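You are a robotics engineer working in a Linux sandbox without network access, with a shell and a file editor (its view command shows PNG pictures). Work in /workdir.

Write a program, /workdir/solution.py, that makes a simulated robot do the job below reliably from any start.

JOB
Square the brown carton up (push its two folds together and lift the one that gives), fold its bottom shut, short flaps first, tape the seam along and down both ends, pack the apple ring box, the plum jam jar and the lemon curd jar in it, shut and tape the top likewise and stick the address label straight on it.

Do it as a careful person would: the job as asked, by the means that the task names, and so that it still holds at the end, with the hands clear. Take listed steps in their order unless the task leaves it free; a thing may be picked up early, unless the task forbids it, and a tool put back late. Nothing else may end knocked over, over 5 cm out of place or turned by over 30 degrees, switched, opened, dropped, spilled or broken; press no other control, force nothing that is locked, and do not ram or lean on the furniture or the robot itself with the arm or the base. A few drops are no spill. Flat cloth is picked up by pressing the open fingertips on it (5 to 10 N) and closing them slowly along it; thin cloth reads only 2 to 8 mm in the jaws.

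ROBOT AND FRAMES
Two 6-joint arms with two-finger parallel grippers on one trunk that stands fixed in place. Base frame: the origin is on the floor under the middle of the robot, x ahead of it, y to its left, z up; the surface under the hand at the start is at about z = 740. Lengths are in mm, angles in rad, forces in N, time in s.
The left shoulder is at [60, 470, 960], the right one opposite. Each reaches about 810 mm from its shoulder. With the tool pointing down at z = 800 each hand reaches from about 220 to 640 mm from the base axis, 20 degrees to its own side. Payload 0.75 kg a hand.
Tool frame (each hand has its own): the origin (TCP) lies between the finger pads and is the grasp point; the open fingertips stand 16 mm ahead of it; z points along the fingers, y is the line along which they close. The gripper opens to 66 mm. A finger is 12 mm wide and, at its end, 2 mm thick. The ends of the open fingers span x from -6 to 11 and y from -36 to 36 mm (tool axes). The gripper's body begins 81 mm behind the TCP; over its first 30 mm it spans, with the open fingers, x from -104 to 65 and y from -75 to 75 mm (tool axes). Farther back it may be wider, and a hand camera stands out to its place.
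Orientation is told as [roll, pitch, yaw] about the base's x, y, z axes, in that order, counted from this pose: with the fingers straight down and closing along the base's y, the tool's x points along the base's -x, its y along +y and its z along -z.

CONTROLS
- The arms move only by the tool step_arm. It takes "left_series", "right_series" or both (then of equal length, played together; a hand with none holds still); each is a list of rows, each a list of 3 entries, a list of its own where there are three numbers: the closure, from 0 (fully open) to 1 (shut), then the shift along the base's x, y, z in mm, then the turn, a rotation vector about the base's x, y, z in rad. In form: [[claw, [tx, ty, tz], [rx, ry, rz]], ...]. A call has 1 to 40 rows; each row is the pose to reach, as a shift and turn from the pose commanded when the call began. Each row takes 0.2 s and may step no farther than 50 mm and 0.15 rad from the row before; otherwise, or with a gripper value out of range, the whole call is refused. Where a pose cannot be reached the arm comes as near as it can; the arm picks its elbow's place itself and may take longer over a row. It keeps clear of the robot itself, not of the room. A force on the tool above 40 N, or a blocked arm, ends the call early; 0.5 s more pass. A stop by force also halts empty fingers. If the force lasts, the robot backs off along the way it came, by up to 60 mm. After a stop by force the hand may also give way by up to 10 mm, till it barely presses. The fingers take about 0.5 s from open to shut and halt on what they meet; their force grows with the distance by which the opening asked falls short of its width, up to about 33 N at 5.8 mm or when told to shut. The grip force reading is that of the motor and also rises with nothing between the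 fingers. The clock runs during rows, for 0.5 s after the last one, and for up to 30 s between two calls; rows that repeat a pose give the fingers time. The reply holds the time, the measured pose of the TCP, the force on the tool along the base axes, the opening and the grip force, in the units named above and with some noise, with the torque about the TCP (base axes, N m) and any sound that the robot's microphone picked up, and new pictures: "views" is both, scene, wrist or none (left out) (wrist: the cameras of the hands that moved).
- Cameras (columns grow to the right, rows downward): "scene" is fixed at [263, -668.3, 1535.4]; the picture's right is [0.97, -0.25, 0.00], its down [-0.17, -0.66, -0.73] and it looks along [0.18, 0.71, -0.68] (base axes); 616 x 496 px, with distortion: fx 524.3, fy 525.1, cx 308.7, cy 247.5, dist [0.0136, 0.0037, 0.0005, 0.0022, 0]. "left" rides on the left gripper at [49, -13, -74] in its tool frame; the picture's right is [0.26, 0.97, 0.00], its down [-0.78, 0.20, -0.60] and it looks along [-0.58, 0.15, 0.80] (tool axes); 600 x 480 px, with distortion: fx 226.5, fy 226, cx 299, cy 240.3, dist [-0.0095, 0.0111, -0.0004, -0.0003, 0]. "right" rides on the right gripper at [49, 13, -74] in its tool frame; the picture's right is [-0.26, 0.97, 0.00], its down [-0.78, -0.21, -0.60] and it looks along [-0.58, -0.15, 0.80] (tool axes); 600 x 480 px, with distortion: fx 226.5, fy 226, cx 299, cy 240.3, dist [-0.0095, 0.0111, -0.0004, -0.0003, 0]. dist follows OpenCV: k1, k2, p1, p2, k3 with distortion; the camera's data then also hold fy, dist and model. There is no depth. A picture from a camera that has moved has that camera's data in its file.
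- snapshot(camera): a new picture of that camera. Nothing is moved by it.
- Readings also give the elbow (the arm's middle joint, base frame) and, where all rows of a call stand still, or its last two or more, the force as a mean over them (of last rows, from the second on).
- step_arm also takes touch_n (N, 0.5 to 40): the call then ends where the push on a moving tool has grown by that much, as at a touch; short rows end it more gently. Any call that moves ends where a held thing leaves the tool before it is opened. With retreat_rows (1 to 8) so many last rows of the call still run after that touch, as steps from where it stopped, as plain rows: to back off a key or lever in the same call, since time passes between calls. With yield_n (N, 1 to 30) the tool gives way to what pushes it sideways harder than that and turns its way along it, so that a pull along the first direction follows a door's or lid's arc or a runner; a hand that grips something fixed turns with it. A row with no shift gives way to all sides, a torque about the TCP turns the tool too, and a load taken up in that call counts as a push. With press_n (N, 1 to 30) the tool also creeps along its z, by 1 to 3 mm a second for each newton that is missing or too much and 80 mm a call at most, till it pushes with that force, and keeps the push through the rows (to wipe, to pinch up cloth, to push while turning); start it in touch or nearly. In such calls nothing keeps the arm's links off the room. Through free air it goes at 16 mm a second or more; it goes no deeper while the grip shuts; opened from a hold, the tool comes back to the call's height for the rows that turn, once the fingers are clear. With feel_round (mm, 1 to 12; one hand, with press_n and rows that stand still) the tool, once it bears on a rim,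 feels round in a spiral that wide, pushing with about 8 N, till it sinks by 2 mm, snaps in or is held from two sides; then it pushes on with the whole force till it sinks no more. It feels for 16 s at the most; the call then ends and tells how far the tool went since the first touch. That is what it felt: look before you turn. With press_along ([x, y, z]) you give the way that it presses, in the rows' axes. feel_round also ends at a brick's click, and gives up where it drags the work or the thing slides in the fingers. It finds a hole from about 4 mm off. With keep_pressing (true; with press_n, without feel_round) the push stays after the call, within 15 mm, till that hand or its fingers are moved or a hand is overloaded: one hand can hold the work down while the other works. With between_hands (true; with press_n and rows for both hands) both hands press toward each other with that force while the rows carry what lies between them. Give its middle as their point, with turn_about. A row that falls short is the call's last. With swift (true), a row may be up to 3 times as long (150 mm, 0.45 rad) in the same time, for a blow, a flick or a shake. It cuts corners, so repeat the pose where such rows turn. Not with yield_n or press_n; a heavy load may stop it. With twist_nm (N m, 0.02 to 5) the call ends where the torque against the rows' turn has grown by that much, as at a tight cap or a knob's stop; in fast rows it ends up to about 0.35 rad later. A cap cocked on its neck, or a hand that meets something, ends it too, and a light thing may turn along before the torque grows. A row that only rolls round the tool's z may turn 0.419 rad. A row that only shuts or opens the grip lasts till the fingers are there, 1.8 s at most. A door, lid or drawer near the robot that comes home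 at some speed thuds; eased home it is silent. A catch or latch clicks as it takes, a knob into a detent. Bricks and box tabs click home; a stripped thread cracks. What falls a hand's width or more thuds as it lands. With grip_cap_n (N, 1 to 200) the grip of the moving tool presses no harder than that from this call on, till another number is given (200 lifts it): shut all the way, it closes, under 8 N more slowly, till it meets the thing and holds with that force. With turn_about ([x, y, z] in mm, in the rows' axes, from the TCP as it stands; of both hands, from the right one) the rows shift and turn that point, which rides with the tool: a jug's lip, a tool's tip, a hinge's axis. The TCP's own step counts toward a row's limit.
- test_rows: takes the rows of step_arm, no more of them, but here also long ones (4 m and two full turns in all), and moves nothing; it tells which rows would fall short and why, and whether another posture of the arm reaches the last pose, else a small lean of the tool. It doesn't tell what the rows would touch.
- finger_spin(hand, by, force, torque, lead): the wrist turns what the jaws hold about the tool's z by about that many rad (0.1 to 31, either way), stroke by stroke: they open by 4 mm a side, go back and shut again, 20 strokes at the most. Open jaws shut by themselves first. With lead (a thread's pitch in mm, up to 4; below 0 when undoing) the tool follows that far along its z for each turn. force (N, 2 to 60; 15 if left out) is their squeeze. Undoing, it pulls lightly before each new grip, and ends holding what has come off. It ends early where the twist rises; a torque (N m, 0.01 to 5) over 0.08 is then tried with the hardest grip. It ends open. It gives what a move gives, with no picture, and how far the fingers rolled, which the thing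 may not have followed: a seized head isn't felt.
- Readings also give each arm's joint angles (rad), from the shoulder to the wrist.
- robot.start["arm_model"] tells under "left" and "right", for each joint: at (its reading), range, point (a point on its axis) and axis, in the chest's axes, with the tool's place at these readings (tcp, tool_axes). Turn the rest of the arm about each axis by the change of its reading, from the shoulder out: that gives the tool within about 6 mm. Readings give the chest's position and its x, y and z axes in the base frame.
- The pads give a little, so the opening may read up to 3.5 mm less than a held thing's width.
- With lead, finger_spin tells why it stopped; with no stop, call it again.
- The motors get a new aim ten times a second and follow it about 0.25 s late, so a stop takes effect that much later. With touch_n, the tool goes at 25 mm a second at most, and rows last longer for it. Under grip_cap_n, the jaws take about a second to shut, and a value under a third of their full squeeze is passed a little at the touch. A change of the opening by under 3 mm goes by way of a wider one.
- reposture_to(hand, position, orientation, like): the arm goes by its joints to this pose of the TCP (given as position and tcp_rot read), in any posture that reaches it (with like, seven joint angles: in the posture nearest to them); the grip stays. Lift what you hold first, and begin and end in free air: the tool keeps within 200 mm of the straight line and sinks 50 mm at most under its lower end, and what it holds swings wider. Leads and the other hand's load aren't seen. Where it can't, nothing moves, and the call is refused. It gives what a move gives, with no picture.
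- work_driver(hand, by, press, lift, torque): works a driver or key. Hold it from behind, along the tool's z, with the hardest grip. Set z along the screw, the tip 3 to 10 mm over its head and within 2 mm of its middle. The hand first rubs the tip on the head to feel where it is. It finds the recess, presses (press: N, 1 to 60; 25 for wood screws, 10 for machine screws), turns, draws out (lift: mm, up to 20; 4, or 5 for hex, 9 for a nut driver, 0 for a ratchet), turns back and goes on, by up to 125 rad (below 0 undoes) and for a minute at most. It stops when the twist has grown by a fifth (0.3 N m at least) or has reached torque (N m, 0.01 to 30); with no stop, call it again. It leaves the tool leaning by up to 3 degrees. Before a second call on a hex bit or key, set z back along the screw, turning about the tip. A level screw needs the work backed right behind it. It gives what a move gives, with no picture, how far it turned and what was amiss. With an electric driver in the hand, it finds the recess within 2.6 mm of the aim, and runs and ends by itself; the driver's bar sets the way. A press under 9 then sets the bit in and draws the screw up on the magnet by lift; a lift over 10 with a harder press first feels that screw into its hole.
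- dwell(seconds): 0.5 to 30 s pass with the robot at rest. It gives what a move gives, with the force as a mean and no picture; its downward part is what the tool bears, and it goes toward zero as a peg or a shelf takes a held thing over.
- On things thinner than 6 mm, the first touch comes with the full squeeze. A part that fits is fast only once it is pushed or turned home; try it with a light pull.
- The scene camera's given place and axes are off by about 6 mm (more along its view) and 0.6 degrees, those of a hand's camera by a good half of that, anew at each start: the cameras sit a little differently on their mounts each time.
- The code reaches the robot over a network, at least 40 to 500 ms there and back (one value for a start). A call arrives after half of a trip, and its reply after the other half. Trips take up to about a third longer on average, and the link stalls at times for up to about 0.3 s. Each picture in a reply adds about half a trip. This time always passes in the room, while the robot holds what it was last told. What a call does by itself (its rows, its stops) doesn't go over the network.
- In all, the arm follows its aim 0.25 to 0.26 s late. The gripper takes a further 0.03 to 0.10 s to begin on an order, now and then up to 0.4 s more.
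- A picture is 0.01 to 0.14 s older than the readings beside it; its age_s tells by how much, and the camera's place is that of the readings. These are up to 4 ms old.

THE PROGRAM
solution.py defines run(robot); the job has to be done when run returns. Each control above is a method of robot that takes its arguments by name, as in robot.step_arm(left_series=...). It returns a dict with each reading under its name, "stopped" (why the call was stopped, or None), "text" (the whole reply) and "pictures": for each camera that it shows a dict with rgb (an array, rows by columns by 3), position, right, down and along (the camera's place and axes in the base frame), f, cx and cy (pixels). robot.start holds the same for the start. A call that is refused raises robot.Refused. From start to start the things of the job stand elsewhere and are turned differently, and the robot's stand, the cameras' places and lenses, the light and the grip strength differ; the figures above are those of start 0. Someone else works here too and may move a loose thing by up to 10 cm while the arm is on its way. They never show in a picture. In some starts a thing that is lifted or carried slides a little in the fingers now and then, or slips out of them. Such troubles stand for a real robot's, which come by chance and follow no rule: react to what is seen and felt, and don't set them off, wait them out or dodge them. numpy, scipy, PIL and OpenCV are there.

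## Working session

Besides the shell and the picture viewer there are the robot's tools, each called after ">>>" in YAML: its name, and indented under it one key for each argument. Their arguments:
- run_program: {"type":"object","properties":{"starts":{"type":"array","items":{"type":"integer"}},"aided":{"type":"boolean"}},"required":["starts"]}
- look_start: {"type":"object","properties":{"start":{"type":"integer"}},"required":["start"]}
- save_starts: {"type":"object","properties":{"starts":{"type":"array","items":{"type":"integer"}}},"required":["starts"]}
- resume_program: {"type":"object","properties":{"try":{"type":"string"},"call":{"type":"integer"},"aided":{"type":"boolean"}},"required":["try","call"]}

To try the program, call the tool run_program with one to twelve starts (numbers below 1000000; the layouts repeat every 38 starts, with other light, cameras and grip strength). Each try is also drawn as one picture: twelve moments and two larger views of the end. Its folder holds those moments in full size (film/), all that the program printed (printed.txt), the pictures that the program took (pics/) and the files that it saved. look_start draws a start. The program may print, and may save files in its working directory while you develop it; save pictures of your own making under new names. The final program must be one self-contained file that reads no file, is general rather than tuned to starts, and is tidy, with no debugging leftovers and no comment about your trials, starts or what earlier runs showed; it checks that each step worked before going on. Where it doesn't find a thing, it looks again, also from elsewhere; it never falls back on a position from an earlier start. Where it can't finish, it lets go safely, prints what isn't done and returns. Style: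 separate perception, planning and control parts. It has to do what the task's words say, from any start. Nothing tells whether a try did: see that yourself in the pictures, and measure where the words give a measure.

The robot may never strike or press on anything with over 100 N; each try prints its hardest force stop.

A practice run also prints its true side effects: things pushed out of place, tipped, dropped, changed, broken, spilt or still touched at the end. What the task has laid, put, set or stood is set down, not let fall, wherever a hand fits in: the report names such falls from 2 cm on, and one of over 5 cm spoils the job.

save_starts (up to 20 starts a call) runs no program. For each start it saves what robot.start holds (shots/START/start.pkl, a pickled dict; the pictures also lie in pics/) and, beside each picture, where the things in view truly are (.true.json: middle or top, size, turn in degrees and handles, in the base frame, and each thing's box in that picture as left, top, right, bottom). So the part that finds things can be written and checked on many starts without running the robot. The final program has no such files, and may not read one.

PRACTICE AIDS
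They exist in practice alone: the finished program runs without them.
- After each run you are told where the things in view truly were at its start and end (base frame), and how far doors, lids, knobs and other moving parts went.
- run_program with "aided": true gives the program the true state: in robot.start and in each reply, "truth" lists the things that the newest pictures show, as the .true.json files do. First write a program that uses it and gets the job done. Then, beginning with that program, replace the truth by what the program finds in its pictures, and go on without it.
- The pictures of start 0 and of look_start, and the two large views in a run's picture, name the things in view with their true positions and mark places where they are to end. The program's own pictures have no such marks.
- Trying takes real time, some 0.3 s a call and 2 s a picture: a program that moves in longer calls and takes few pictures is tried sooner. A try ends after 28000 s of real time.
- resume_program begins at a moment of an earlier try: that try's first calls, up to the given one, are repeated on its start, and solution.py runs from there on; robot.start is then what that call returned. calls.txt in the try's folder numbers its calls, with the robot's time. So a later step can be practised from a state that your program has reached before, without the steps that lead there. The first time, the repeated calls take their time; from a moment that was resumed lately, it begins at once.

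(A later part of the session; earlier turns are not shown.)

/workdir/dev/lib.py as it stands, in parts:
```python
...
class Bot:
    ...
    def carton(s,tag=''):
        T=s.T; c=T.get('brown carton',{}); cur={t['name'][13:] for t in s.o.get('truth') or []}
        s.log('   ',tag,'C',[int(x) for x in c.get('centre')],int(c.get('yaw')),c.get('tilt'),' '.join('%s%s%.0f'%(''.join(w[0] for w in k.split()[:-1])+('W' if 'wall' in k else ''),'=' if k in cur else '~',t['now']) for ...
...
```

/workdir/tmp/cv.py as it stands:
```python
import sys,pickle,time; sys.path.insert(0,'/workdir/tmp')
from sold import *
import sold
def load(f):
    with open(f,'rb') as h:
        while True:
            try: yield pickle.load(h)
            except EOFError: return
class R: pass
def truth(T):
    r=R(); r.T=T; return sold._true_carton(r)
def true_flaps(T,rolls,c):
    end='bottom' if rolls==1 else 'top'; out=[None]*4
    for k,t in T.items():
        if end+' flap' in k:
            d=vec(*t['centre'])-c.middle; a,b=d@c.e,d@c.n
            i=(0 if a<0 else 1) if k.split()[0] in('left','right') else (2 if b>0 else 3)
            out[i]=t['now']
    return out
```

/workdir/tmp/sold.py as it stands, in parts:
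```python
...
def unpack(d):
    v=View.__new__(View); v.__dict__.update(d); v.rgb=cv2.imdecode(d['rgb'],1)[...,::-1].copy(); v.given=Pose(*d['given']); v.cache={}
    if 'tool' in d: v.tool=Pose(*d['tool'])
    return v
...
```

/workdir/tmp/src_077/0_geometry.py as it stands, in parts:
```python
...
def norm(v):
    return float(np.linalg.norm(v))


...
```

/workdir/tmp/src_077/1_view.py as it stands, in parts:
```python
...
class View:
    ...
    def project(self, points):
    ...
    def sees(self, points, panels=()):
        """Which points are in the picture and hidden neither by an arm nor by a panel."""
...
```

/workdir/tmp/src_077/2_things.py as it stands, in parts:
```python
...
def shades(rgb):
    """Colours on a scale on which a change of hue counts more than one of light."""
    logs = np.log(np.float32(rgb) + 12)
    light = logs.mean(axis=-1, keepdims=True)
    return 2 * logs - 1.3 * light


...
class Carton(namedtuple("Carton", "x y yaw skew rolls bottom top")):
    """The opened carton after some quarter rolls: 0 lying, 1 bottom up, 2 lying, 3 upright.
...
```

View /workdir/tmp/o.png

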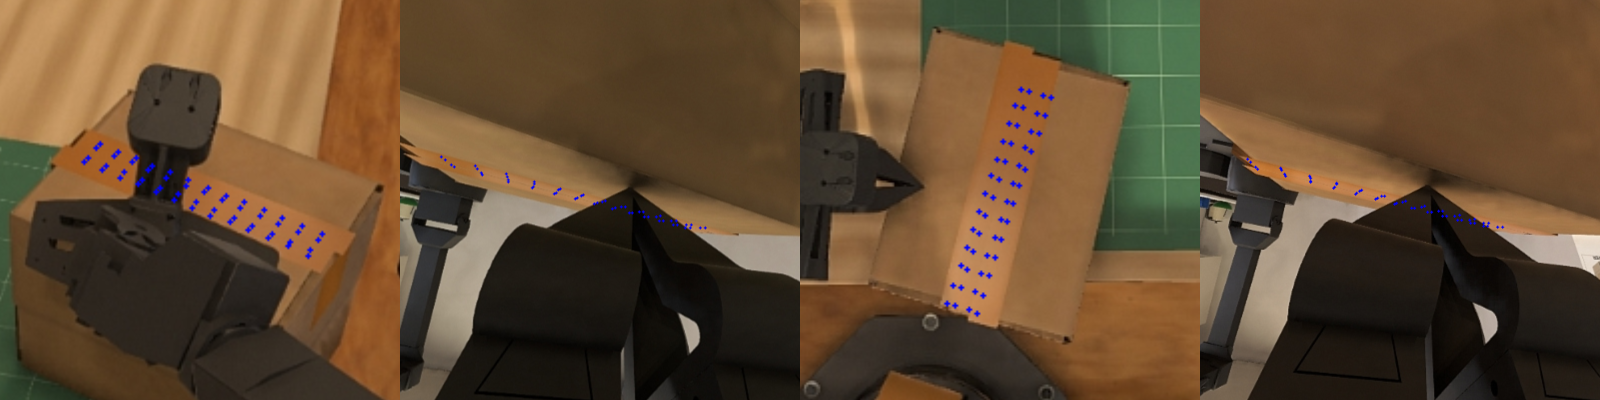

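```bash
cd /workdir; W=150 tmp/L 077_start93 '== 3' | head -12; echo; W=150 tmp/L 077_start94 '== 9' | cut -c1-150| head -30; echo; grep "find #44\| cal" data/077/91/log.txt | cut -c1-100; cd tmp; cat > a1.py <<'E'
from cv import *
import glob
def contrast(view,carton):
    stretches = carton.rim + Z * 2 + np.arange(-90, 91, 15)[:, None, None] * carton.e
    on, beside = (stretches + np.array(aside)[:, None] * carton.n for aside in ((-12, -6, 6, 12), (-46, -38, 38, 46)))
    col=lambda p: np.median(shades(cv2.remap(view.rgb,np.float32(view.project(p)),None,1)),axis=1)
    seen=view.sees(on).all(axis=1)&view.sees(beside).all(axis=1)
    return ' '.join('%d'%(100*e) if z else '.' for e,z in zip(np.linalg.norm(col(on)-col(beside),axis=1),seen))
for f in sorted(glob.glob('/workdir/data/07[27]/*/views.pkl')):
    k=0; last=None
    for r in load(f):
        if r[0]=='carton': last=r
        if r[0]!='seam_is_taped': continue
        k+=1
        if k>1: break
        print(f[14:21],contrast(unpack(r[2][0]),Carton(*r[4])),'| bare',contrast(unpack(last[2][0]),Carton(*r[4])))
E
python3 a1.py
```

```text
== 3 stand the carton bottom up #122 t=337 real=812
> roll #122 t=337
 carton #125 24 [388 -105 -0 20] moved [-1 19 -0] err [-10.9   6.6   0.4] share 0.49 n 167 (0, O, O) lw=70
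 carton #125 120 [388 -105 -0 20] moved [-1 19 -0] err [-11.    6.4   0.4] share 0.49 n 167 (0, O, O) lw=70
 carton #134 24 [410 -80 -5 21] moved [22 25 -5] err [11.1 31.3 -4.4] share 0.35 n 67 (0, O, O) lw=70
 carton #134 120 [303 -132 -1 5] moved [-85 -27 -0] err [-96.2 -20.4  -0.1] share 0.37 n 85 (0, O, O) lw=70
FAIL the carton is not to be seen as it should be roll:2063/reach_for_walls:2034/look_at_carton:1790/require:1639

== 9 fold the top shut #576 t=1144 real=2104
> fold_shut #576 t=1144
 > centre_carton #576 t=1144 22
 carton #579 24 [388 -133 -7 -3] moved [-6 16 -6] err [ 2.7  2.2 -0.4] share 0.61 n 330 (3, S, O) bb=90 fb=90 lb=90 rb=90 ft=6
 carton #584 24 [388 -132 -7 -3] moved [0 1 -1] err [ 2.9  3.2 -1. ] share 0.55 n 157 (3, S, O) bb=90 fb=90 lb=90 rb=90 ft=6
 #585 centre_car:2112 l[403 -34 821] m[-1 1 -4] F[-4 2 1] g66 r[377 -232 819] m[-1 0 -2] F[-3 -2 2] g66
 #586 centre_car:2113 l[402 -48 822] m[-3 -3 -5] F[-6 18 6] g66 r[379 -218 819] m[-1 5 -2] F[-7 -15 8] g66
 #587 centre_car:2116 l[424 -27 822] m[-3 -3 -5] F[-3 12 2] g66 r[382 -193 819] m[-2 4 -2] F[-0 -10 0] g66
 #588 centre_car:2116 l[446 -7 822] m[-3 -3 -5] F[-2 11 4] g66 r[385 -167 818] m[-1 4 -1] F[-6 -15 11] g66
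 #589 centre_car:2116 l[467 14 822] m[-3 -4 -5] F[-2 11 4] g66 r[388 -138 816] m[-1 3 1] F[-10 -17 11] g66
 #590 centre_car:2116 l[473 20 822] m[-2 -3 -5] F[-1 11 6] g66 r[388 -129 816] m[1 3 1] F[-10 -17 12] g66
 #591 centre_car:2116 l[473 20 821] m[-2 -4 -4] F[8 5 6] g66 r[388 -128 815] m[1 2 2] F[-10 -15 12] g66
 #592 centre_car:2118 l[472 21 814] m[-1 -5 3] F[2 1 1] g66 r[384 -126 810] m[5 0 7] F[0 -1 1] g66
 #593 leave_wall:2096 l[479 41 812] m[6 -1 5] F[-1 0 -1] g66 r[370 -150 810] m[5 -1 7] F[4 2 -2] g66
 #594 leave_wall:2096 l[492 85 878] m[7 -1 9] F[9 -3 -1] g66 r[338 -184 880] m[6 -1 7] F[3 1 -3] g66
 carton #597 24 [435 -58 -30 -2] moved [5 -3 0] err [ 2.8  1.6 -0.1] share 0.66 n 242 (3, S, O) bb=90 fb=90 lb=90 rb=90 ft=6
 < centre_carton  [432 -60 792 -30 90] bb=90 fb=90 lb=90 rb=90 ft=6
 > fold_near_flap #597 t=1173
 carton #604 24 [434 -57 -30 -3] moved [-1 1 -0] err [ 1.8  2.6 -0.4] share 0.68 n 358 (3, S, O) bb=90 fb=90 lb=90 rb=90 ft=6
 #605 fold_near_:2150 l[319 -14 893] m[0 0 -2] F[-2 3 1] g0 r[501 -122 891] m[-1 -0 -1] F[-0 -0 2] g66
 #606 fold_near_:2153 l[327 -18 891] m[1 -0 0] F[-1 3 0] g0 r[489 -116 887] m[1 1 3] F[5 4 -0] g66
 #607 fold_near_:2153 l[332 -27 891] m[8 2 -1] F[-12 10 6] g0 r[488 -119 887] m[-8 9 3] F[13 2 -3] g66
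 #608 fold_near_:2153 l[333 -45 891] m[20 13 -5] F[-18 18 13] g0 r[493 -131 886] m[-23 26 1] F[20 -4 -4] g66
 txt #609 stops so far: 1 | stopped in row 5 (right hand): the arm was blocked (hand on something outside); the commanded pose is now the measured one
 txt #610 stops so far: 1
 #610 fold_near_:2153 l[332 -52 886] m[0 0 0] F[-0 -1 -1] g0 r[497 -135 888] m[0 0 0] F[1 1 0] g66
FAIL stopped in row 5 (right hand): the arm was blocked (hand on something outside); the commanded pose is now the measured one fold_shut:2131/fold_ne

     cal [ 488.  -247.2    0. ] [233, 198, 159, 113, 124, 233, 40, 118, 193, 159, 142, 150, 127, 73,
     find #44 flat carton [472 -255 -104] err [-5.5 -0.4  0. ] true [478 -255 -104 744 0]
     find #44 tape gun [485 -607 3] err [-1.4  0.2 -0. ] true [486 -607 3 769 0]
     find #44 address label [552 97 -6] err [-4.  -0.7 -0.1] true [556 98 -6 815 0]
     find #44 apple ring box [406 171 -7] err [-4.2 -0.7  0.1] true [410 172 173 771 0]
     find #44 plum jam jar [414 60 0] err [-4.4 -0.4 -0. ] true [418 60 -163 775 0]
     find #44 lemon curd jar [325 22 -0] err [-4.4 -0.7  0. ] true [329 23 147 775 0]
072/46/ . . . . . . . . . . . . . | bare . . . . . . . . 8 7 3 5 4
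072/51/ 66 74 83 85 90 93 90 87 93 88 89 91 85 | bare . . . 39 . . . . . . . . .
072/62/ . 82 85 91 88 90 88 88 88 87 . . . | bare . . . . . . . . . . 2 7 3
072/68/ . . . . . . . . 67 67 65 67 73 | bare . . . . . . . . . . . . .
077/109 76 70 70 80 84 86 89 116 119 112 100 95 90 | bare . . . 22 . . 20 16 5 7 6 5 5
077/111 . . . . . . . . . . . . . | bare . . . . . . 13 8 8 5 5 5 1
077/76/ . 95 92 . . . . . . . . . . | bare . . . . 8 . 5 7 6 5 4 5 4
077/80/ 73 71 74 76 81 85 85 116 119 111 106 95 93 | bare . . . 19 . . 8 2 5 8 6 6 6
077/82/ 60 61 74 86 85 88 95 98 96 92 90 87 82 | bare . . . . . . . . . . . . .
077/92/ 53 34 36 36 28 19 14 14 16 28 38 47 49 | bare . . . . . . 8 8 8 8 3 3 3
077/94/ . . . . . . . . . . . . . | bare . . . . . . . . . . . . .
```

```bash
cd /workdir; ls; wc -l src/*.py; cat src/6_job.py
```

```text
__pycache__
data
dev
pics
runs
shots
solution.py
src
start0
tmp
   220 src/0_geometry.py
   252 src/1_view.py
   364 src/2_things.py
    83 src/3_route.py
   410 src/4_plan.py
   298 src/5_control.py
   879 src/6_job.py
  2506 total


# =============================================================================
# The job
# =============================================================================

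EVERY_WAY = np.ones(3)


def require(condition, complaint):
    if not condition:
        raise Trouble(complaint)


class Job:
    """The steps of the job, and the looks and moves that they share."""

    def __init__(self, robot):
        self.body = Body(robot)
        self.left, self.right = self.body.arms.values()
        self.scene = None
        self.in_hand = None    # the gun's pose in the right tool's frame, while it is held
        self.gun_home = None   # the place to which the gun goes back
        self.taken = None      # the arm that holds any other thing, and the pose at which it took it

    def steps(self):
        return [("find the things", self.survey),
                ("make room for the carton", self.make_room),
                ("square the carton up", self.square_up),
                ("stand the carton bottom up", self.roll),
                ("fold the bottom shut", self.fold_shut),
                ("tape the bottom", self.tape),
                ("lay the carton down", self.roll),
                ("stand the carton upright", self.roll),
                ("pack the goods", self.pack_goods),
                ("fold the top shut", self.fold_shut),
                ("tape the top", self.tape),
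                ("stick the label on", self.stick_label)]

    # ---- looking ------------------------------------------------------------

    def travel(self, arm, pose, *without, **options):
        self.body.travel(arm, pose, self.scene.solids(*without), **options)

    def space(self, arm, *without, closure=None):
        return self.body.space(arm, self.scene.solids(*without), closure)

    def pictures(self, *arms):
        return [self.body.snapshot(name) for name in ["scene"] + [arm.hand for arm in arms]]

    def rest(self, arm):
        """Draw a hand back to where it hides nothing and its camera has the work in view."""
        side = -arm.chain.sign
        pose = viewpoint(vec(105, -25 + 245 * side, 1085), vec(410, -90 + 100 * side, 820), -90 * side)
        self.travel(arm, pose, flipped=False, closure=0)

    def tour(self, arm, target, count, solids=None):
        """Pictures of a target from different sides."""
        solids = solids or self.scene.solids()
        options = [option for distance in (330, 400)
                   for option in viewpoints(self.body.space(arm, solids, 0), target, distance, (8, 25, 42))]
        for _, pose in varied(options, arm.goal, count) if options else ():
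            try:
                self.body.travel(arm, pose, solids, False, 0)
            except Unreachable:
                continue
            yield self.body.snapshot(arm.hand)

    def survey(self):
        """Calibrate the arms and cameras on the mat, and find the things round it."""
        first = self.pictures()
        mat = rough_mat(first)
        if mat is None:
            mat = rough_mat(self.pictures(self.left, self.right))
        require(mat is not None, "the mat is not in view")
        self.scene, views = Scene(mat), []
        unknown = [slab(0, 1000, -1200, 600, 830), slab(mat[0] + 200, 1000, mat[1] - 300, mat[1] + 300, 1005)]
        self.rest(self.right)
        for count in (6, 4):
            for arm in self.left, self.right:
                views += self.tour(arm, level(self.scene.mat, MAT), count, unknown)
                views += self.tour(arm, level(self.scene.mat - Y * 340 * arm.chain.sign, 780), 1, unknown)
                self.rest(arm)
            views += self.pictures(self.left, self.right)
            errors, self.scene.mat, marks = calibrate(views + first, rough_mat(views + first))
            good = [view.name for view, found in zip(views, marks) if found > 60]
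            if min(good.count(hand) for hand in HANDS) >= 5:
                break
        else:
            raise Trouble("the cameras could not be calibrated")
        self.body.calibrate(errors)
        for name in (FLAT_CARTON, GUN, LABEL, *GOODS):
            self.search(name, views)

    def find_anywhere(self, name, views, spare=0):
        middle, half = self.scene.region(name)
        return find(views, name, middle, half + spare, self.scene.mat)

    def search(self, name, views):
        """Find a thing anywhere on its part of the table, looking from more sides if need be."""
        place = self.find_anywhere(name, views)
        arm = self.right if name in (FLAT_CARTON, GUN) else self.left
        for count in 3, 5:
            if place is None:
                if not self.body.other(arm).push.any():
                    self.rest(self.body.other(arm))
                views = list(self.tour(arm, level(self.scene.region(name)[0], 780), count))
                self.rest(arm)
                place = self.find_anywhere(name, views + self.pictures(), 100)
        require(place is not None, f"the {name} is not to be seen")
        self.scene.places[name] = place

    def find_near(self, name, views, half=25):
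        place = self.scene.places[name]
        return find(views, name, level(place, 0), half, self.scene.mat, place)

    def look_again(self, name, *arms):
        """Find a thing anew from where the hands are; tells how far it is from where it was."""
        before, views = self.scene.places[name], self.pictures(*arms)
        place = self.find_near(name, views)
        if place is None:
            self.search(name, views)
            return np.inf
        self.scene.places[name] = place
        return gone(name, before, place)

    def shows_elsewhere(self, name, views, half=110):
        """Whether a thing is seen at another place, which is then noted; a hidden thing keeps its place."""
        place = self.find_near(name, views)
        if place is None:
            place = self.find_near(name, views, half)
        if place is None or gone(name, self.scene.places[name], place) < 12:
            return False
        self.scene.places[name] = place
        return True

    def look_round(self):
        """Draw both hands back and see whether the things still are where they were."""
        self.rest(self.right)
        self.rest(self.left)
        views = self.pictures(self.left, self.right)
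        for name in list(self.scene.places):
            self.shows_elsewhere(name, views)

    def look_at_carton(self, *arms, free=(), held=False):
        """Find the opened carton anew and tell how far it went; free hands may be moved for that.

        A carton that a hand holds cannot have gone far, so it keeps its place if it is hard to see.
        """
        before, views, best = self.scene.carton, self.pictures(*arms), (0, None)
        for span, arm in [(24, None), (45 if held else 120, None)] + [(120, arm) for arm in free]:
            if arm:
                views = list(self.tour(arm, before.middle, 2))
                self.rest(arm)
                views += self.pictures()
            carton, found = find_carton(views, before, span)
            best = max(best, (found.share * (found.count > 40), carton), key=lambda option: option[0])
            if best[0] > (0.5 if span < 40 else 0.46):
                break
        if best[0] > 0.41:
            self.scene.carton = best[1]
        else:
            require(held, "the carton is not to be seen as it should be")
        return norm(np.subtract(self.scene.carton[:3], before[:3]))

    # ---- moving the goods ---------------------------------------------------

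    def spaces(self, closure=0):
        return {arm.hand: self.space(arm, closure=closure) for arm in (self.left, self.right)}

    def reach_for(self, arm, name, toward, hold):
        """Bring the open hand just over one of the goods: the pose that grips it, or None if it has moved."""
        places = self.scene.places
        self.rest(self.body.other(arm))
        self.travel(arm, moved(grasp(name, places[name], toward, hold), Z * 70), flipped=False, closure=0, margin=20)
        if self.look_again(name, arm) > 12:
            return None
        if name == APPLES:
            toward += wrapped(places[name][2] - toward, 180)
        pose = grasp(name, places[name], toward, hold)
        arm.go(moved(pose, Z * 30), step=14)
        arm.settle(1)
        if self.shows_elsewhere(name, self.pictures(arm), 50):
            arm.shift(Z * 40)
            return None
        return pose

    def transfer(self, arm, name, toward, hold, bring):
        """Take one of the goods and set it down at the pose over which it is brought; False if that failed."""
        pose = self.reach_for(arm, name, toward, hold)
        if pose is None:
            return False
        place = self.scene.places.pop(name)
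        thing = solid(name, place)
        balls = [[*(thing.centre + thing.R[:, 0] * s - pose.p) @ pose.R, 44]
                 for s in ([-32, 0, 32] if name == APPLES else [0])]
        try:
            with suppress(Stopped):
                arm.go(pose, step=6)
                arm.grip(1)
            if not 40 < arm.gap < 56:
                raise Slipped(f"the {name} is not between the fingers")
            arm.carry(0.15, (thing.centre - pose.p) @ pose.R, balls, ZERO)
            self.taken = arm, pose
            arm.go(moved(pose, Z * 30), step=8)
            self.set_down(arm, bring())
            return True
        except Slipped:
            self.taken = None
            arm.grip(0)
            arm.shift(Z * 40)
            if not (self.scene.carton and self.scene.carton.is_under(arm.pose.p)):
                self.scene.places[name] = place
                self.look_again(name, arm)
            return False

    def set_down(self, arm, pose):
        """Let a thing down and open the hand; if it has slid in the fingers, it may land early."""
        self.taken = None
        arm.let_go()
        with suppress(Stopped):
            arm.go(pose, step=4)
        arm.grip(0, hold=2, least=4)

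    def carry(self, arm, pose, height):
        """Carry what is held to a pose, in straight lines by way of a height if that can be done."""
        space = self.space(arm)
        for extra, drawn_in in itertools.product((0, 50), (0, 40, 80)):
            way = [Pose(level(p + unit(FLAT * (arm.chain.shoulder - p)) * drawn_in, height + extra), R)
                   for p, R in (arm.aim, pose)]
            if space.allows([arm.aim, *way, pose], -30) and space.allows(way, 8):
                with suppress(Unreachable):
                    return arm.go(*way, pose, step=20)
        return self.travel(arm, pose, flipped=False, margin=15)

    def move(self, plan):
        """Move one of the goods on the table, unless it is not where the plan takes it to be."""
        def bring():
            self.carry(arm, moved(pose, Z * 30), 905)
            arm.settle(1.5, 1)
            return pose

        name, arm = plan.name, self.body.arms[plan.hand]
        on_mat = (np.abs(plan.place - self.scene.mat)[:2] < MAT_HALF + 10).all()
        pose = moved(grasp(name, plan.place, plan.end_heading, plan.hold._replace(cant=0)), Z * 2 * on_mat)
        if self.transfer(arm, name, plan.start_heading, plan.hold, bring):
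            arm.shift(Z * 70, step=12)
            self.scene.places[name] = plan.place
            self.look_again(name, arm)

    def pack_goods(self):
        """Pack with the right hand; the left one brings what is beyond its reach."""
        scene = self.scene
        for attempt in range(20):
            waiting = [name for name in GOODS if name in scene.places]
            if not waiting:
                return
            self.look_round()
            self.centre_carton(30)
            spaces = self.spaces()
            ready = {name: grasp_headings(scene, spaces[RIGHT], name, scene.places[name], PACKING_HOLD)
                     for name in waiting}
            name = next((name for name in waiting if ready[name]), None)
            if name is None:
                waiting.sort(key=lambda name: norm(scene.places[name][:2] - (310, 60)))
                plan = (first_move(scene, spaces, [(plan_relay, name) for name in waiting])
                        or first_move(scene, spaces, [(plan_parking, name) for name in waiting]))
                require(plan, f"the {waiting[0]} is out of reach")
                self.move(plan)
            else:
                self.put_in(name, ready[name][0])
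        raise Trouble("the goods could not be picked up")

    def put_in(self, name, toward):
        """Pack one of the goods: the box at the carton's near end, the jars side by side at the far one."""
        def over(inward, height):
            return in_carton(self.scene.carton, name, end, side, inward, height)

        def bring():
            self.carry(arm, over(20, 200), 1010)
            if self.look_at_carton(self.left, arm) > 1:
                arm.go(over(20, 200))
            arm.settle(1.5, 1)
            arm.go(over(12, 60), step=14)
            arm.go(over(1, 20), step=8)
            return over(0, -2)

        arm, end = self.right, -1 if name == APPLES else 1
        side = -1 if {JAM, CURD} & set(self.scene.places) == {name} else 1
        if self.transfer(arm, name, toward, PACKING_HOLD, bring):
            arm.go(over(4, 30), step=6)
            arm.go(over(19, 150), step=15)
            arm.shift(Z * 30)

    # ---- squaring -----------------------------------------------------------

    def make_room(self):
        """Move the goods that are in the way, and slide the flat carton to where both hands reach it."""
        scene = self.scene
        for attempt in range(14):
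            self.look_round()
            plan, move = plan_room(scene, self.spaces(0.4), self.spaces())
            if move:
                self.move(move)
            elif plan.place is scene.places[FLAT_CARTON]:
                return
            else:
                self.slide_flat_carton(plan.place, plan.toward)
        raise Trouble("the flat carton is out of reach")

    def slide_flat_carton(self, goal, toward):
        """Press on the flat carton and draw it along, unless it is not where it was."""
        def on_top(place, height):
            return {hand: [pose] for hand, pose in on_flat_carton(place, height, toward).items()}

        body, start = self.body, self.scene.places[FLAT_CARTON]
        arms = [body.arms[hand] for hand in on_top(start, 0)]
        for arm in arms:
            self.travel(arm, *on_top(start, 60)[arm.hand], flipped=False, closure=len(arms) - 1, margin=15)
        if self.look_again(FLAT_CARTON, self.left, self.right) > 12:
            return
        start = self.scene.places[FLAT_CARTON]
        body.go(on_top(start, 8), step=15)
        body.go(on_top(start, 0), {arm.hand: -Z * 7 for arm in arms}, least=4)
< truncated lines 345-587 >
...self.set_flaps({LEFT_FLAP: None})
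                self.look_at_carton(left, right, held=True)
            body.go({LEFT: [over(angle, radius)], RIGHT: [right.aim]},
                    {LEFT: -n * 4 * cos(angle) - Z * (1.5 + 4 * sin(angle)),
                     RIGHT: n * 2.5 * cos(angle) - Z * bearing}, step=8)
            left.trim = np.clip(left.trim + 0.6 * left.miss(), -15, 15)
        require(norm(left.miss()) < 14, "the left flap does not fold")
        body.go({LEFT: [over(*stage) for stage in ((68, 39), (74, 38), (80, 37), (86, 36))],
                 RIGHT: [moved(right.aim, Z * up - n * back) for up, back in ((20, 15), (45, 19), (72, 22), (100, 25))]},
                {LEFT: -Z * 8, RIGHT: ZERO}, step=7)
        left.trim = left.trim * FLAT
        left.go(over(90, 36), push=-Z * 20, least=3)
        self.set_flaps({NEAR_FLAP: None, FAR_FLAP: None, LEFT_FLAP: 93})
        require(left.tip[2] < self.scene.carton.rim[2] + 45, "the left flap is not down")

    def fold_right_flap(self):
        right = self.right

        def over(angle, inward):
            c = self.scene.carton
            return tip(behind_flap(c.rim - c.n * (106 - inward), c.n, 66, angle), lean(c.n, 35))

        n = self.scene.carton.n
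        self.travel(right, moved(over(0, 0), -n * 31 + Z * 4), flipped=False, closure=0.4)
        self.look_at_carton(self.left, right, held=True)
        for stage in (0, 0), (15, 3), (30, 5), (45, 5), (60, 5):
            right.go(over(*stage), push=n * 3 - Z * 2, step=8, learn=EVERY_WAY, most=15)
        for angle in 75, 88:
            right.go(over(angle, 5), push=-Z * 6, step=8, learn=EVERY_WAY, most=15)
        require(right.tip[2] < self.scene.carton.rim[2] + 15, "the right flap is not down")
        self.set_flaps(dict(enumerate(SHUT)))

    def hand_over(self):
        """Put the left fingertips on both long flaps, near the robot, and free the right hand."""
        left, right = self.left, self.right
        self.look_at_carton(left, right, held=True)
        carton = self.scene.carton
        n, R = carton.n, lean(heading(carton.yaw - 35), 50)
        point = carton.rim - carton.e * 32 - n * 2 + Z * 8
        left.trim = ZERO
        left.go(moved(left.aim, Z * 75 + n * 25), push=ZERO, step=12)
        above = tip(point + n * 45 + Z * 85, R)
        left.go(steeper_between(left.aim, above), above)
        for aside, up in (28, 56), (12, 28), (0, 5):
            left.go(tip(point + n * aside + Z * up, R), push=-Z * 3, step=8, learn=EVERY_WAY)
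        left.trim = left.trim * FLAT
        left.go(tip(point - Z * 4, R), push=-Z * 22, least=3)
        right.go(moved(right.aim, Z * 80 - n * 40), push=ZERO, step=12)
        require(left.tip[2] < carton.rim[2] + 16, "the long flaps are not down")

    # ---- taping -------------------------------------------------------------

    def tape(self):
        """Tape the upper seam, with a fresh grip on the gun for each try, and put the gun back."""
        arm, taped = self.right, False
        self.gun_home = None
        for attempt in range(6):
            try:
                if self.take_gun() and not taped:
                    taped = self.run_tape()
                self.put_gun_back()
                if taped:
                    break
            except Slipped:
                self.in_hand = None
                arm.grip(0.3)
                arm.shift(Z * 50)
                self.look_again(GUN, arm)
        require(taped, "the tape does not run unbroken from end to end")
        self.rest(self.left)
        self.rest(self.right)
        self.look_at_carton(self.left, self.right)

    def reach_for_gun(self):
        """Bring the open hand just over the gun's handle; tells the pose that grips it."""
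        def grip(near=None):
            return at_gun(arm.chain, self.scene.places[GUN], inverse(GUN_GRIP), near)

        arm = self.right
        for attempt in range(5):
            self.travel(arm, moved(grip(), Z * 70), flipped=False, closure=0.3, margin=20)
            if self.look_again(GUN, arm) < 12 and trace(arm.chain, [arm.aim, grip(arm.goal)], False) is not None:
                arm.go(moved(grip(arm.goal), Z * 35), step=12, learn=EVERY_WAY)
                if not self.shows_elsewhere(GUN, self.pictures(arm), 50):
                    return grip(arm.goal)
                arm.shift(Z * 35)
        raise Trouble("the tape gun does not stay in its place")

    def take_gun(self):
        """Pick the gun up; False if it sits badly in the hand."""
        arm, pose = self.right, self.reach_for_gun()
        with suppress(Stopped):
            arm.go(pose, step=8)
            arm.settle(1)
        arm.grip(1)
        self.hold_gun(inverse(GUN_GRIP))
        arm.shift(Z * 25, step=6)
        if self.gun_home is None:
            self.gun_home = self.scene.places[GUN]
        seated = self.gun_is_seated()
        arm.shift(Z * 45, step=15)
        return seated

    def hold_gun(self, in_hand):
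        balls = np.array([(34, 10, 0, 58), (*ROLLER, 30), (100, -35, 0, 30), (-130, -16, 0, 22), (-90, -16, 0, 22)])
        balls[:, :3] = in_hand.p + balls[:, :3] @ in_hand.R.T
        self.in_hand = in_hand
        self.right.carry(0.3, in_hand.p + in_hand.R @ vec(30, -5, 0), balls, in_hand.p + in_hand.R @ ROLLER)

    def look_at_gun(self):
        """Measure how the gun sits in the hand; False if it is not to be seen there."""
        in_hand = find_gun_in_hand(self.body.snapshot(RIGHT), self.in_hand)
        if in_hand is not None:
            self.hold_gun(in_hand)
        return in_hand is not None

    def gun_is_seated(self):
        if not (15 < self.right.gap < 30 and self.look_at_gun()):
            return False
        p, R = inverse(self.in_hand)
        return norm(p - GUN_GRIP.p) < 12 and np.degrees(norm(spin_of(R @ GUN_GRIP.R.T))) < 13

    def put_gun_back(self):
        arm = self.right
        self.look_at_gun()
        if self.gun_home is not None:
            self.scene.places[GUN] = self.gun_home
        self.travel(arm, moved(at_gun(arm.chain, self.scene.places[GUN], self.in_hand), Z * 70), GUN, flipped=False)
        self.look_at_gun()
        pose = at_gun(arm.chain, self.scene.places[GUN], self.in_hand, arm.goal)
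        arm.go(moved(pose, Z * 20), step=15, learn=EVERY_WAY)
        arm.lower(pose)
        arm.grip(0.3)
        self.in_hand = None
        arm.shift(Z * 70, step=15)
        if self.look_again(GUN, arm) > 30:
            raise Slipped("the tape gun is not back in its place")

    def roller_at(self, along, up, slant):
        """Pose that has the roller's axis that far along the seam and above it."""
        carton = self.scene.carton
        R = gun_axes(carton, slant)
        return compose(Pose(carton.rim + carton.e * along + Z * (2 + up) - R @ ROLLER, R), inverse(self.in_hand))

    def roll_to(self, along, up, slant, facing=None, force=0, drag=0, **options):
        """Move the roller, pressing on a face whose normal is that far from the upright."""
        arm, carton = self.right, self.scene.carton
        normal = ZERO if facing is None else carton.e * sin(facing) + Z * cos(facing)
        load = normal * force - np.cross(normal, carton.n) * drag
        across = gun_axes(carton, slant) @ unit(vec(36, 180, 0))
        give = 0.55 * load + 2.9 * across * (across @ load)
        arm.go(moved(self.roller_at(along, up, slant), -give), push=-load, **{"step": 5, **options})
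        miss = arm.miss()
        miss = miss - normal * (normal @ miss) if facing in (None, 0, 90, -90) else carton.n * (carton.n @ miss)
        arm.trim = np.clip(arm.trim + 0.7 * miss, -15, 15)

    def roll_along(self, start, end, facing, force):
        """Roll from one place (along, up, slant) to another; tells what was heard of the tape: rips and snaps."""
        heard = len(self.body.sounds)
        for place in np.linspace(start, end, 2 + int(norm(np.subtract(end, start)[:2]) / 9.5))[1:]:
            self.roll_to(*place, facing, force, 2)
        return [sound for sound in self.body.sounds[heard:] if sound in ("rip", "snap")]

    def step_aside(self):
        """Move the left fingertips, if they still are on the seam, to the left flap's crease."""
        left, carton = self.left, self.scene.carton
        if (left.tip - carton.rim) @ carton.n > 35:
            return
        aside = tip(carton.rim + carton.n * 62 - carton.e * 10 + Z * 2, lean(heading(carton.yaw - 75), 50))
        left.go(moved(left.aim, Z * 30), push=ZERO, least=2)
        left.trim = ZERO
        left.go(steeper_between(left.aim, moved(aside, Z * 35)), moved(aside, Z * 35), closure=1, step=15, learn=FLAT)
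        left.go(aside, push=-Z * 18, step=8)

    def run_tape(self):
        """Lay tape up the far wall, along the seam and down the near wall; True if it went on in one piece."""
        arm, sounds, roll_to, roll_along = self.right, self.body.sounds, self.roll_to, self.roll_along
        self.travel(arm, self.roller_at(145, 30, 0), GUN, flipped=False, margin=20)
        if not self.gun_is_seated():
            return False
        self.look_at_carton(self.left, arm, held=True)
        arm.go(self.roller_at(135, -50, 0), step=10, learn=EVERY_WAY)
        roll_to(126, -50, 0)
        roll_to(120.5, -50, 0, 90, 6, least=4, hold=3)
        far_wall = roll_along((120.5, -50, 0), (120.5, -4, 0), 90, 6)
        sounds.clear()
        roll_to(121, 8, 0, 90, 1, 2, least=3)
        roll_to(118, 24, -2, least=3)
        self.look_at_gun()
        roll_to(98, 22, -4, least=3)
        roll_to(98, 12, -4, 0, 10, least=3)
        if "rip" not in roll_along((98, 12, -4), (56, 12, -6), 0, 10):
            roll_to(90, 60, -4)
            return False
        self.step_aside()
        roll_along((56, 12, -6), (-94, 12, -10), 0, 10)
        roll_to(-108, 13, -22, 0, 5, 2, least=3)
        roll_to(-130, 10, -42, least=3)
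        roll_to(-132, -10, -58, least=3)
        self.look_at_gun()
        roll_to(-120.5, -10, -58, -90, 6, 2, least=4)
        whole = "snap" not in sounds
        near_wall = roll_along((-120.5, -10, -58), (-120.5, -56, -59), -90, 6)
        sounds.clear()
        for stage in (-120.5, -56, -50), (-120.5, -56, -44), (-121.5, -56, -38):
            if "snap" not in sounds:
                roll_to(*stage, -90, 6)
        roll_to(-145, -56, -46)
        arm.go(self.roller_at(-150, 50, -46), step=10)
        if not (whole and far_wall[-1:] == near_wall[:1] == ["rip"]
                and seam_is_taped(self.pictures(self.left), self.scene.carton)):
            return False
        self.left.go(moved(self.left.aim, vec(0, 60, 70)), push=ZERO)
        return True

    # ---- labelling ----------------------------------------------------------

    def take_label(self):
        """Pinch the label's free end and pull it off its feeder; tells from how far aside the hand came."""
        left, places = self.left, self.scene.places
        for attempt in range(4):
            self.rest(self.right)
            self.search(LABEL, list(self.tour(left, level(places[LABEL], 815), 1)) + self.pictures())
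            plan = plan_label(self.space(left, LABEL, closure=0.6), places[LABEL])
            require(plan, "the label is out of reach")
            above, near, grip, *pulls = label_way(places[LABEL], *plan)
            self.travel(left, above, flipped=True, closure=0.6, margin=15)
            if not self.shows_elsewhere(LABEL, self.pictures(self.right)):
                break
        else:
            raise Trouble("the label does not stay in its place")
        left.go(near, step=8)
        left.settle()
        left.go(grip, step=6)
        left.settle()
        left.grip(1)
        self.taken = left, grip
        left.go(*pulls, step=6)
        return plan[1]

    def stick_label(self):
        """Lay the label along the left top flap with the left hand and dab it down with the right one."""
        def over(along, up):
            c = scene.carton
            return label_grip(c.rim + c.n * 41 + c.e * along + Z * (2 + up), c.e, 17, aside)

        scene, left, right = self.scene, self.left, self.right
        self.centre_carton(25)
        for attempt in range(3):
            aside = self.take_label()
            self.travel(left, over(-28, 75), flipped=True)
            if self.find_near(LABEL, self.pictures(right), 110) is None:
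                break
        else:
            raise Trouble("the label does not come off its feeder")
        self.look_at_carton(right, held=True)
        left.go(over(-28, 70))
        left.settle(1)
        for stage in (-29, 50), (-34, 35), (-38, 20), (-40, 11):
            left.go(over(*stage), step=5, learn=EVERY_WAY)
        carton = scene.carton

        def dab(along, across=0):
            pose = tip(carton.rim + carton.n * (41 + across) + carton.e * along + Z * 2, lean(carton.n, 20))
            right.go(moved(pose, Z * 14), step=12, learn=FLAT)
            right.go(pose, push=-Z * 8, step=4, least=3)
            right.go(moved(pose, Z * 14), push=ZERO, least=2)

        self.travel(right, tip(carton.rim + carton.n * 41 + carton.e * 42 + Z * 40, lean(carton.n, 20)), closure=1)
        dab(42)
        dab(10)
        left.grip(0.85, hold=3)
        self.taken = None
        left.shift(-carton.e * 8 + Z, -carton.e * 25 + Z * 5, step=4)
        left.shift(-carton.e * 5 + Z * 60 + carton.n * 50)
        self.rest(left)
        for spot in (-20, 0), (-48, 24), (-48, -24), (48, -24), (48, 24):
            dab(*spot)
        right.shift(Z * 60)
        views = list(self.tour(right, carton.rim, 1))
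        self.rest(right)
        stuck = find(views + self.pictures(), STUCK_LABEL, carton.rim, 80, scene.mat)
        require(stuck is not None, "the label is not to be seen on the carton")
        require(abs(wrapped(stuck[2] - carton.yaw, 180)) < 8, "the label is not straight")

    def give_up(self):
        """Put back what is held and draw both hands away, as far as that can be done."""
        def lift(arm):
            arm.go(moved(arm.pose, Z * 60), push=ZERO, step=10)

        def put_back(arm, pose):
            self.travel(arm, moved(pose, Z * 40))
            self.set_down(arm, pose)
            lift(arm)

        moves = [lambda: lift(self.right), lambda: lift(self.left),
                 lambda: self.in_hand and self.put_gun_back(), lambda: self.taken and put_back(*self.taken),
                 lambda: self.rest(self.right), lambda: self.rest(self.left)]
        for move in moves if self.scene else ():
            with suppress(Trouble, self.body.robot.Refused):
                move()


def run(robot):
    job = Job(robot)
    steps = job.steps()
    for i, (_, step) in enumerate(steps):
        try:
            step()
        except (Trouble, robot.Refused) as trouble:
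            print(f"Stopped: {trouble}. Not done: {', '.join(what for what, _ in steps[i:])}.")
            return job.give_up()
    print("The carton is packed, taped and labelled.")
```

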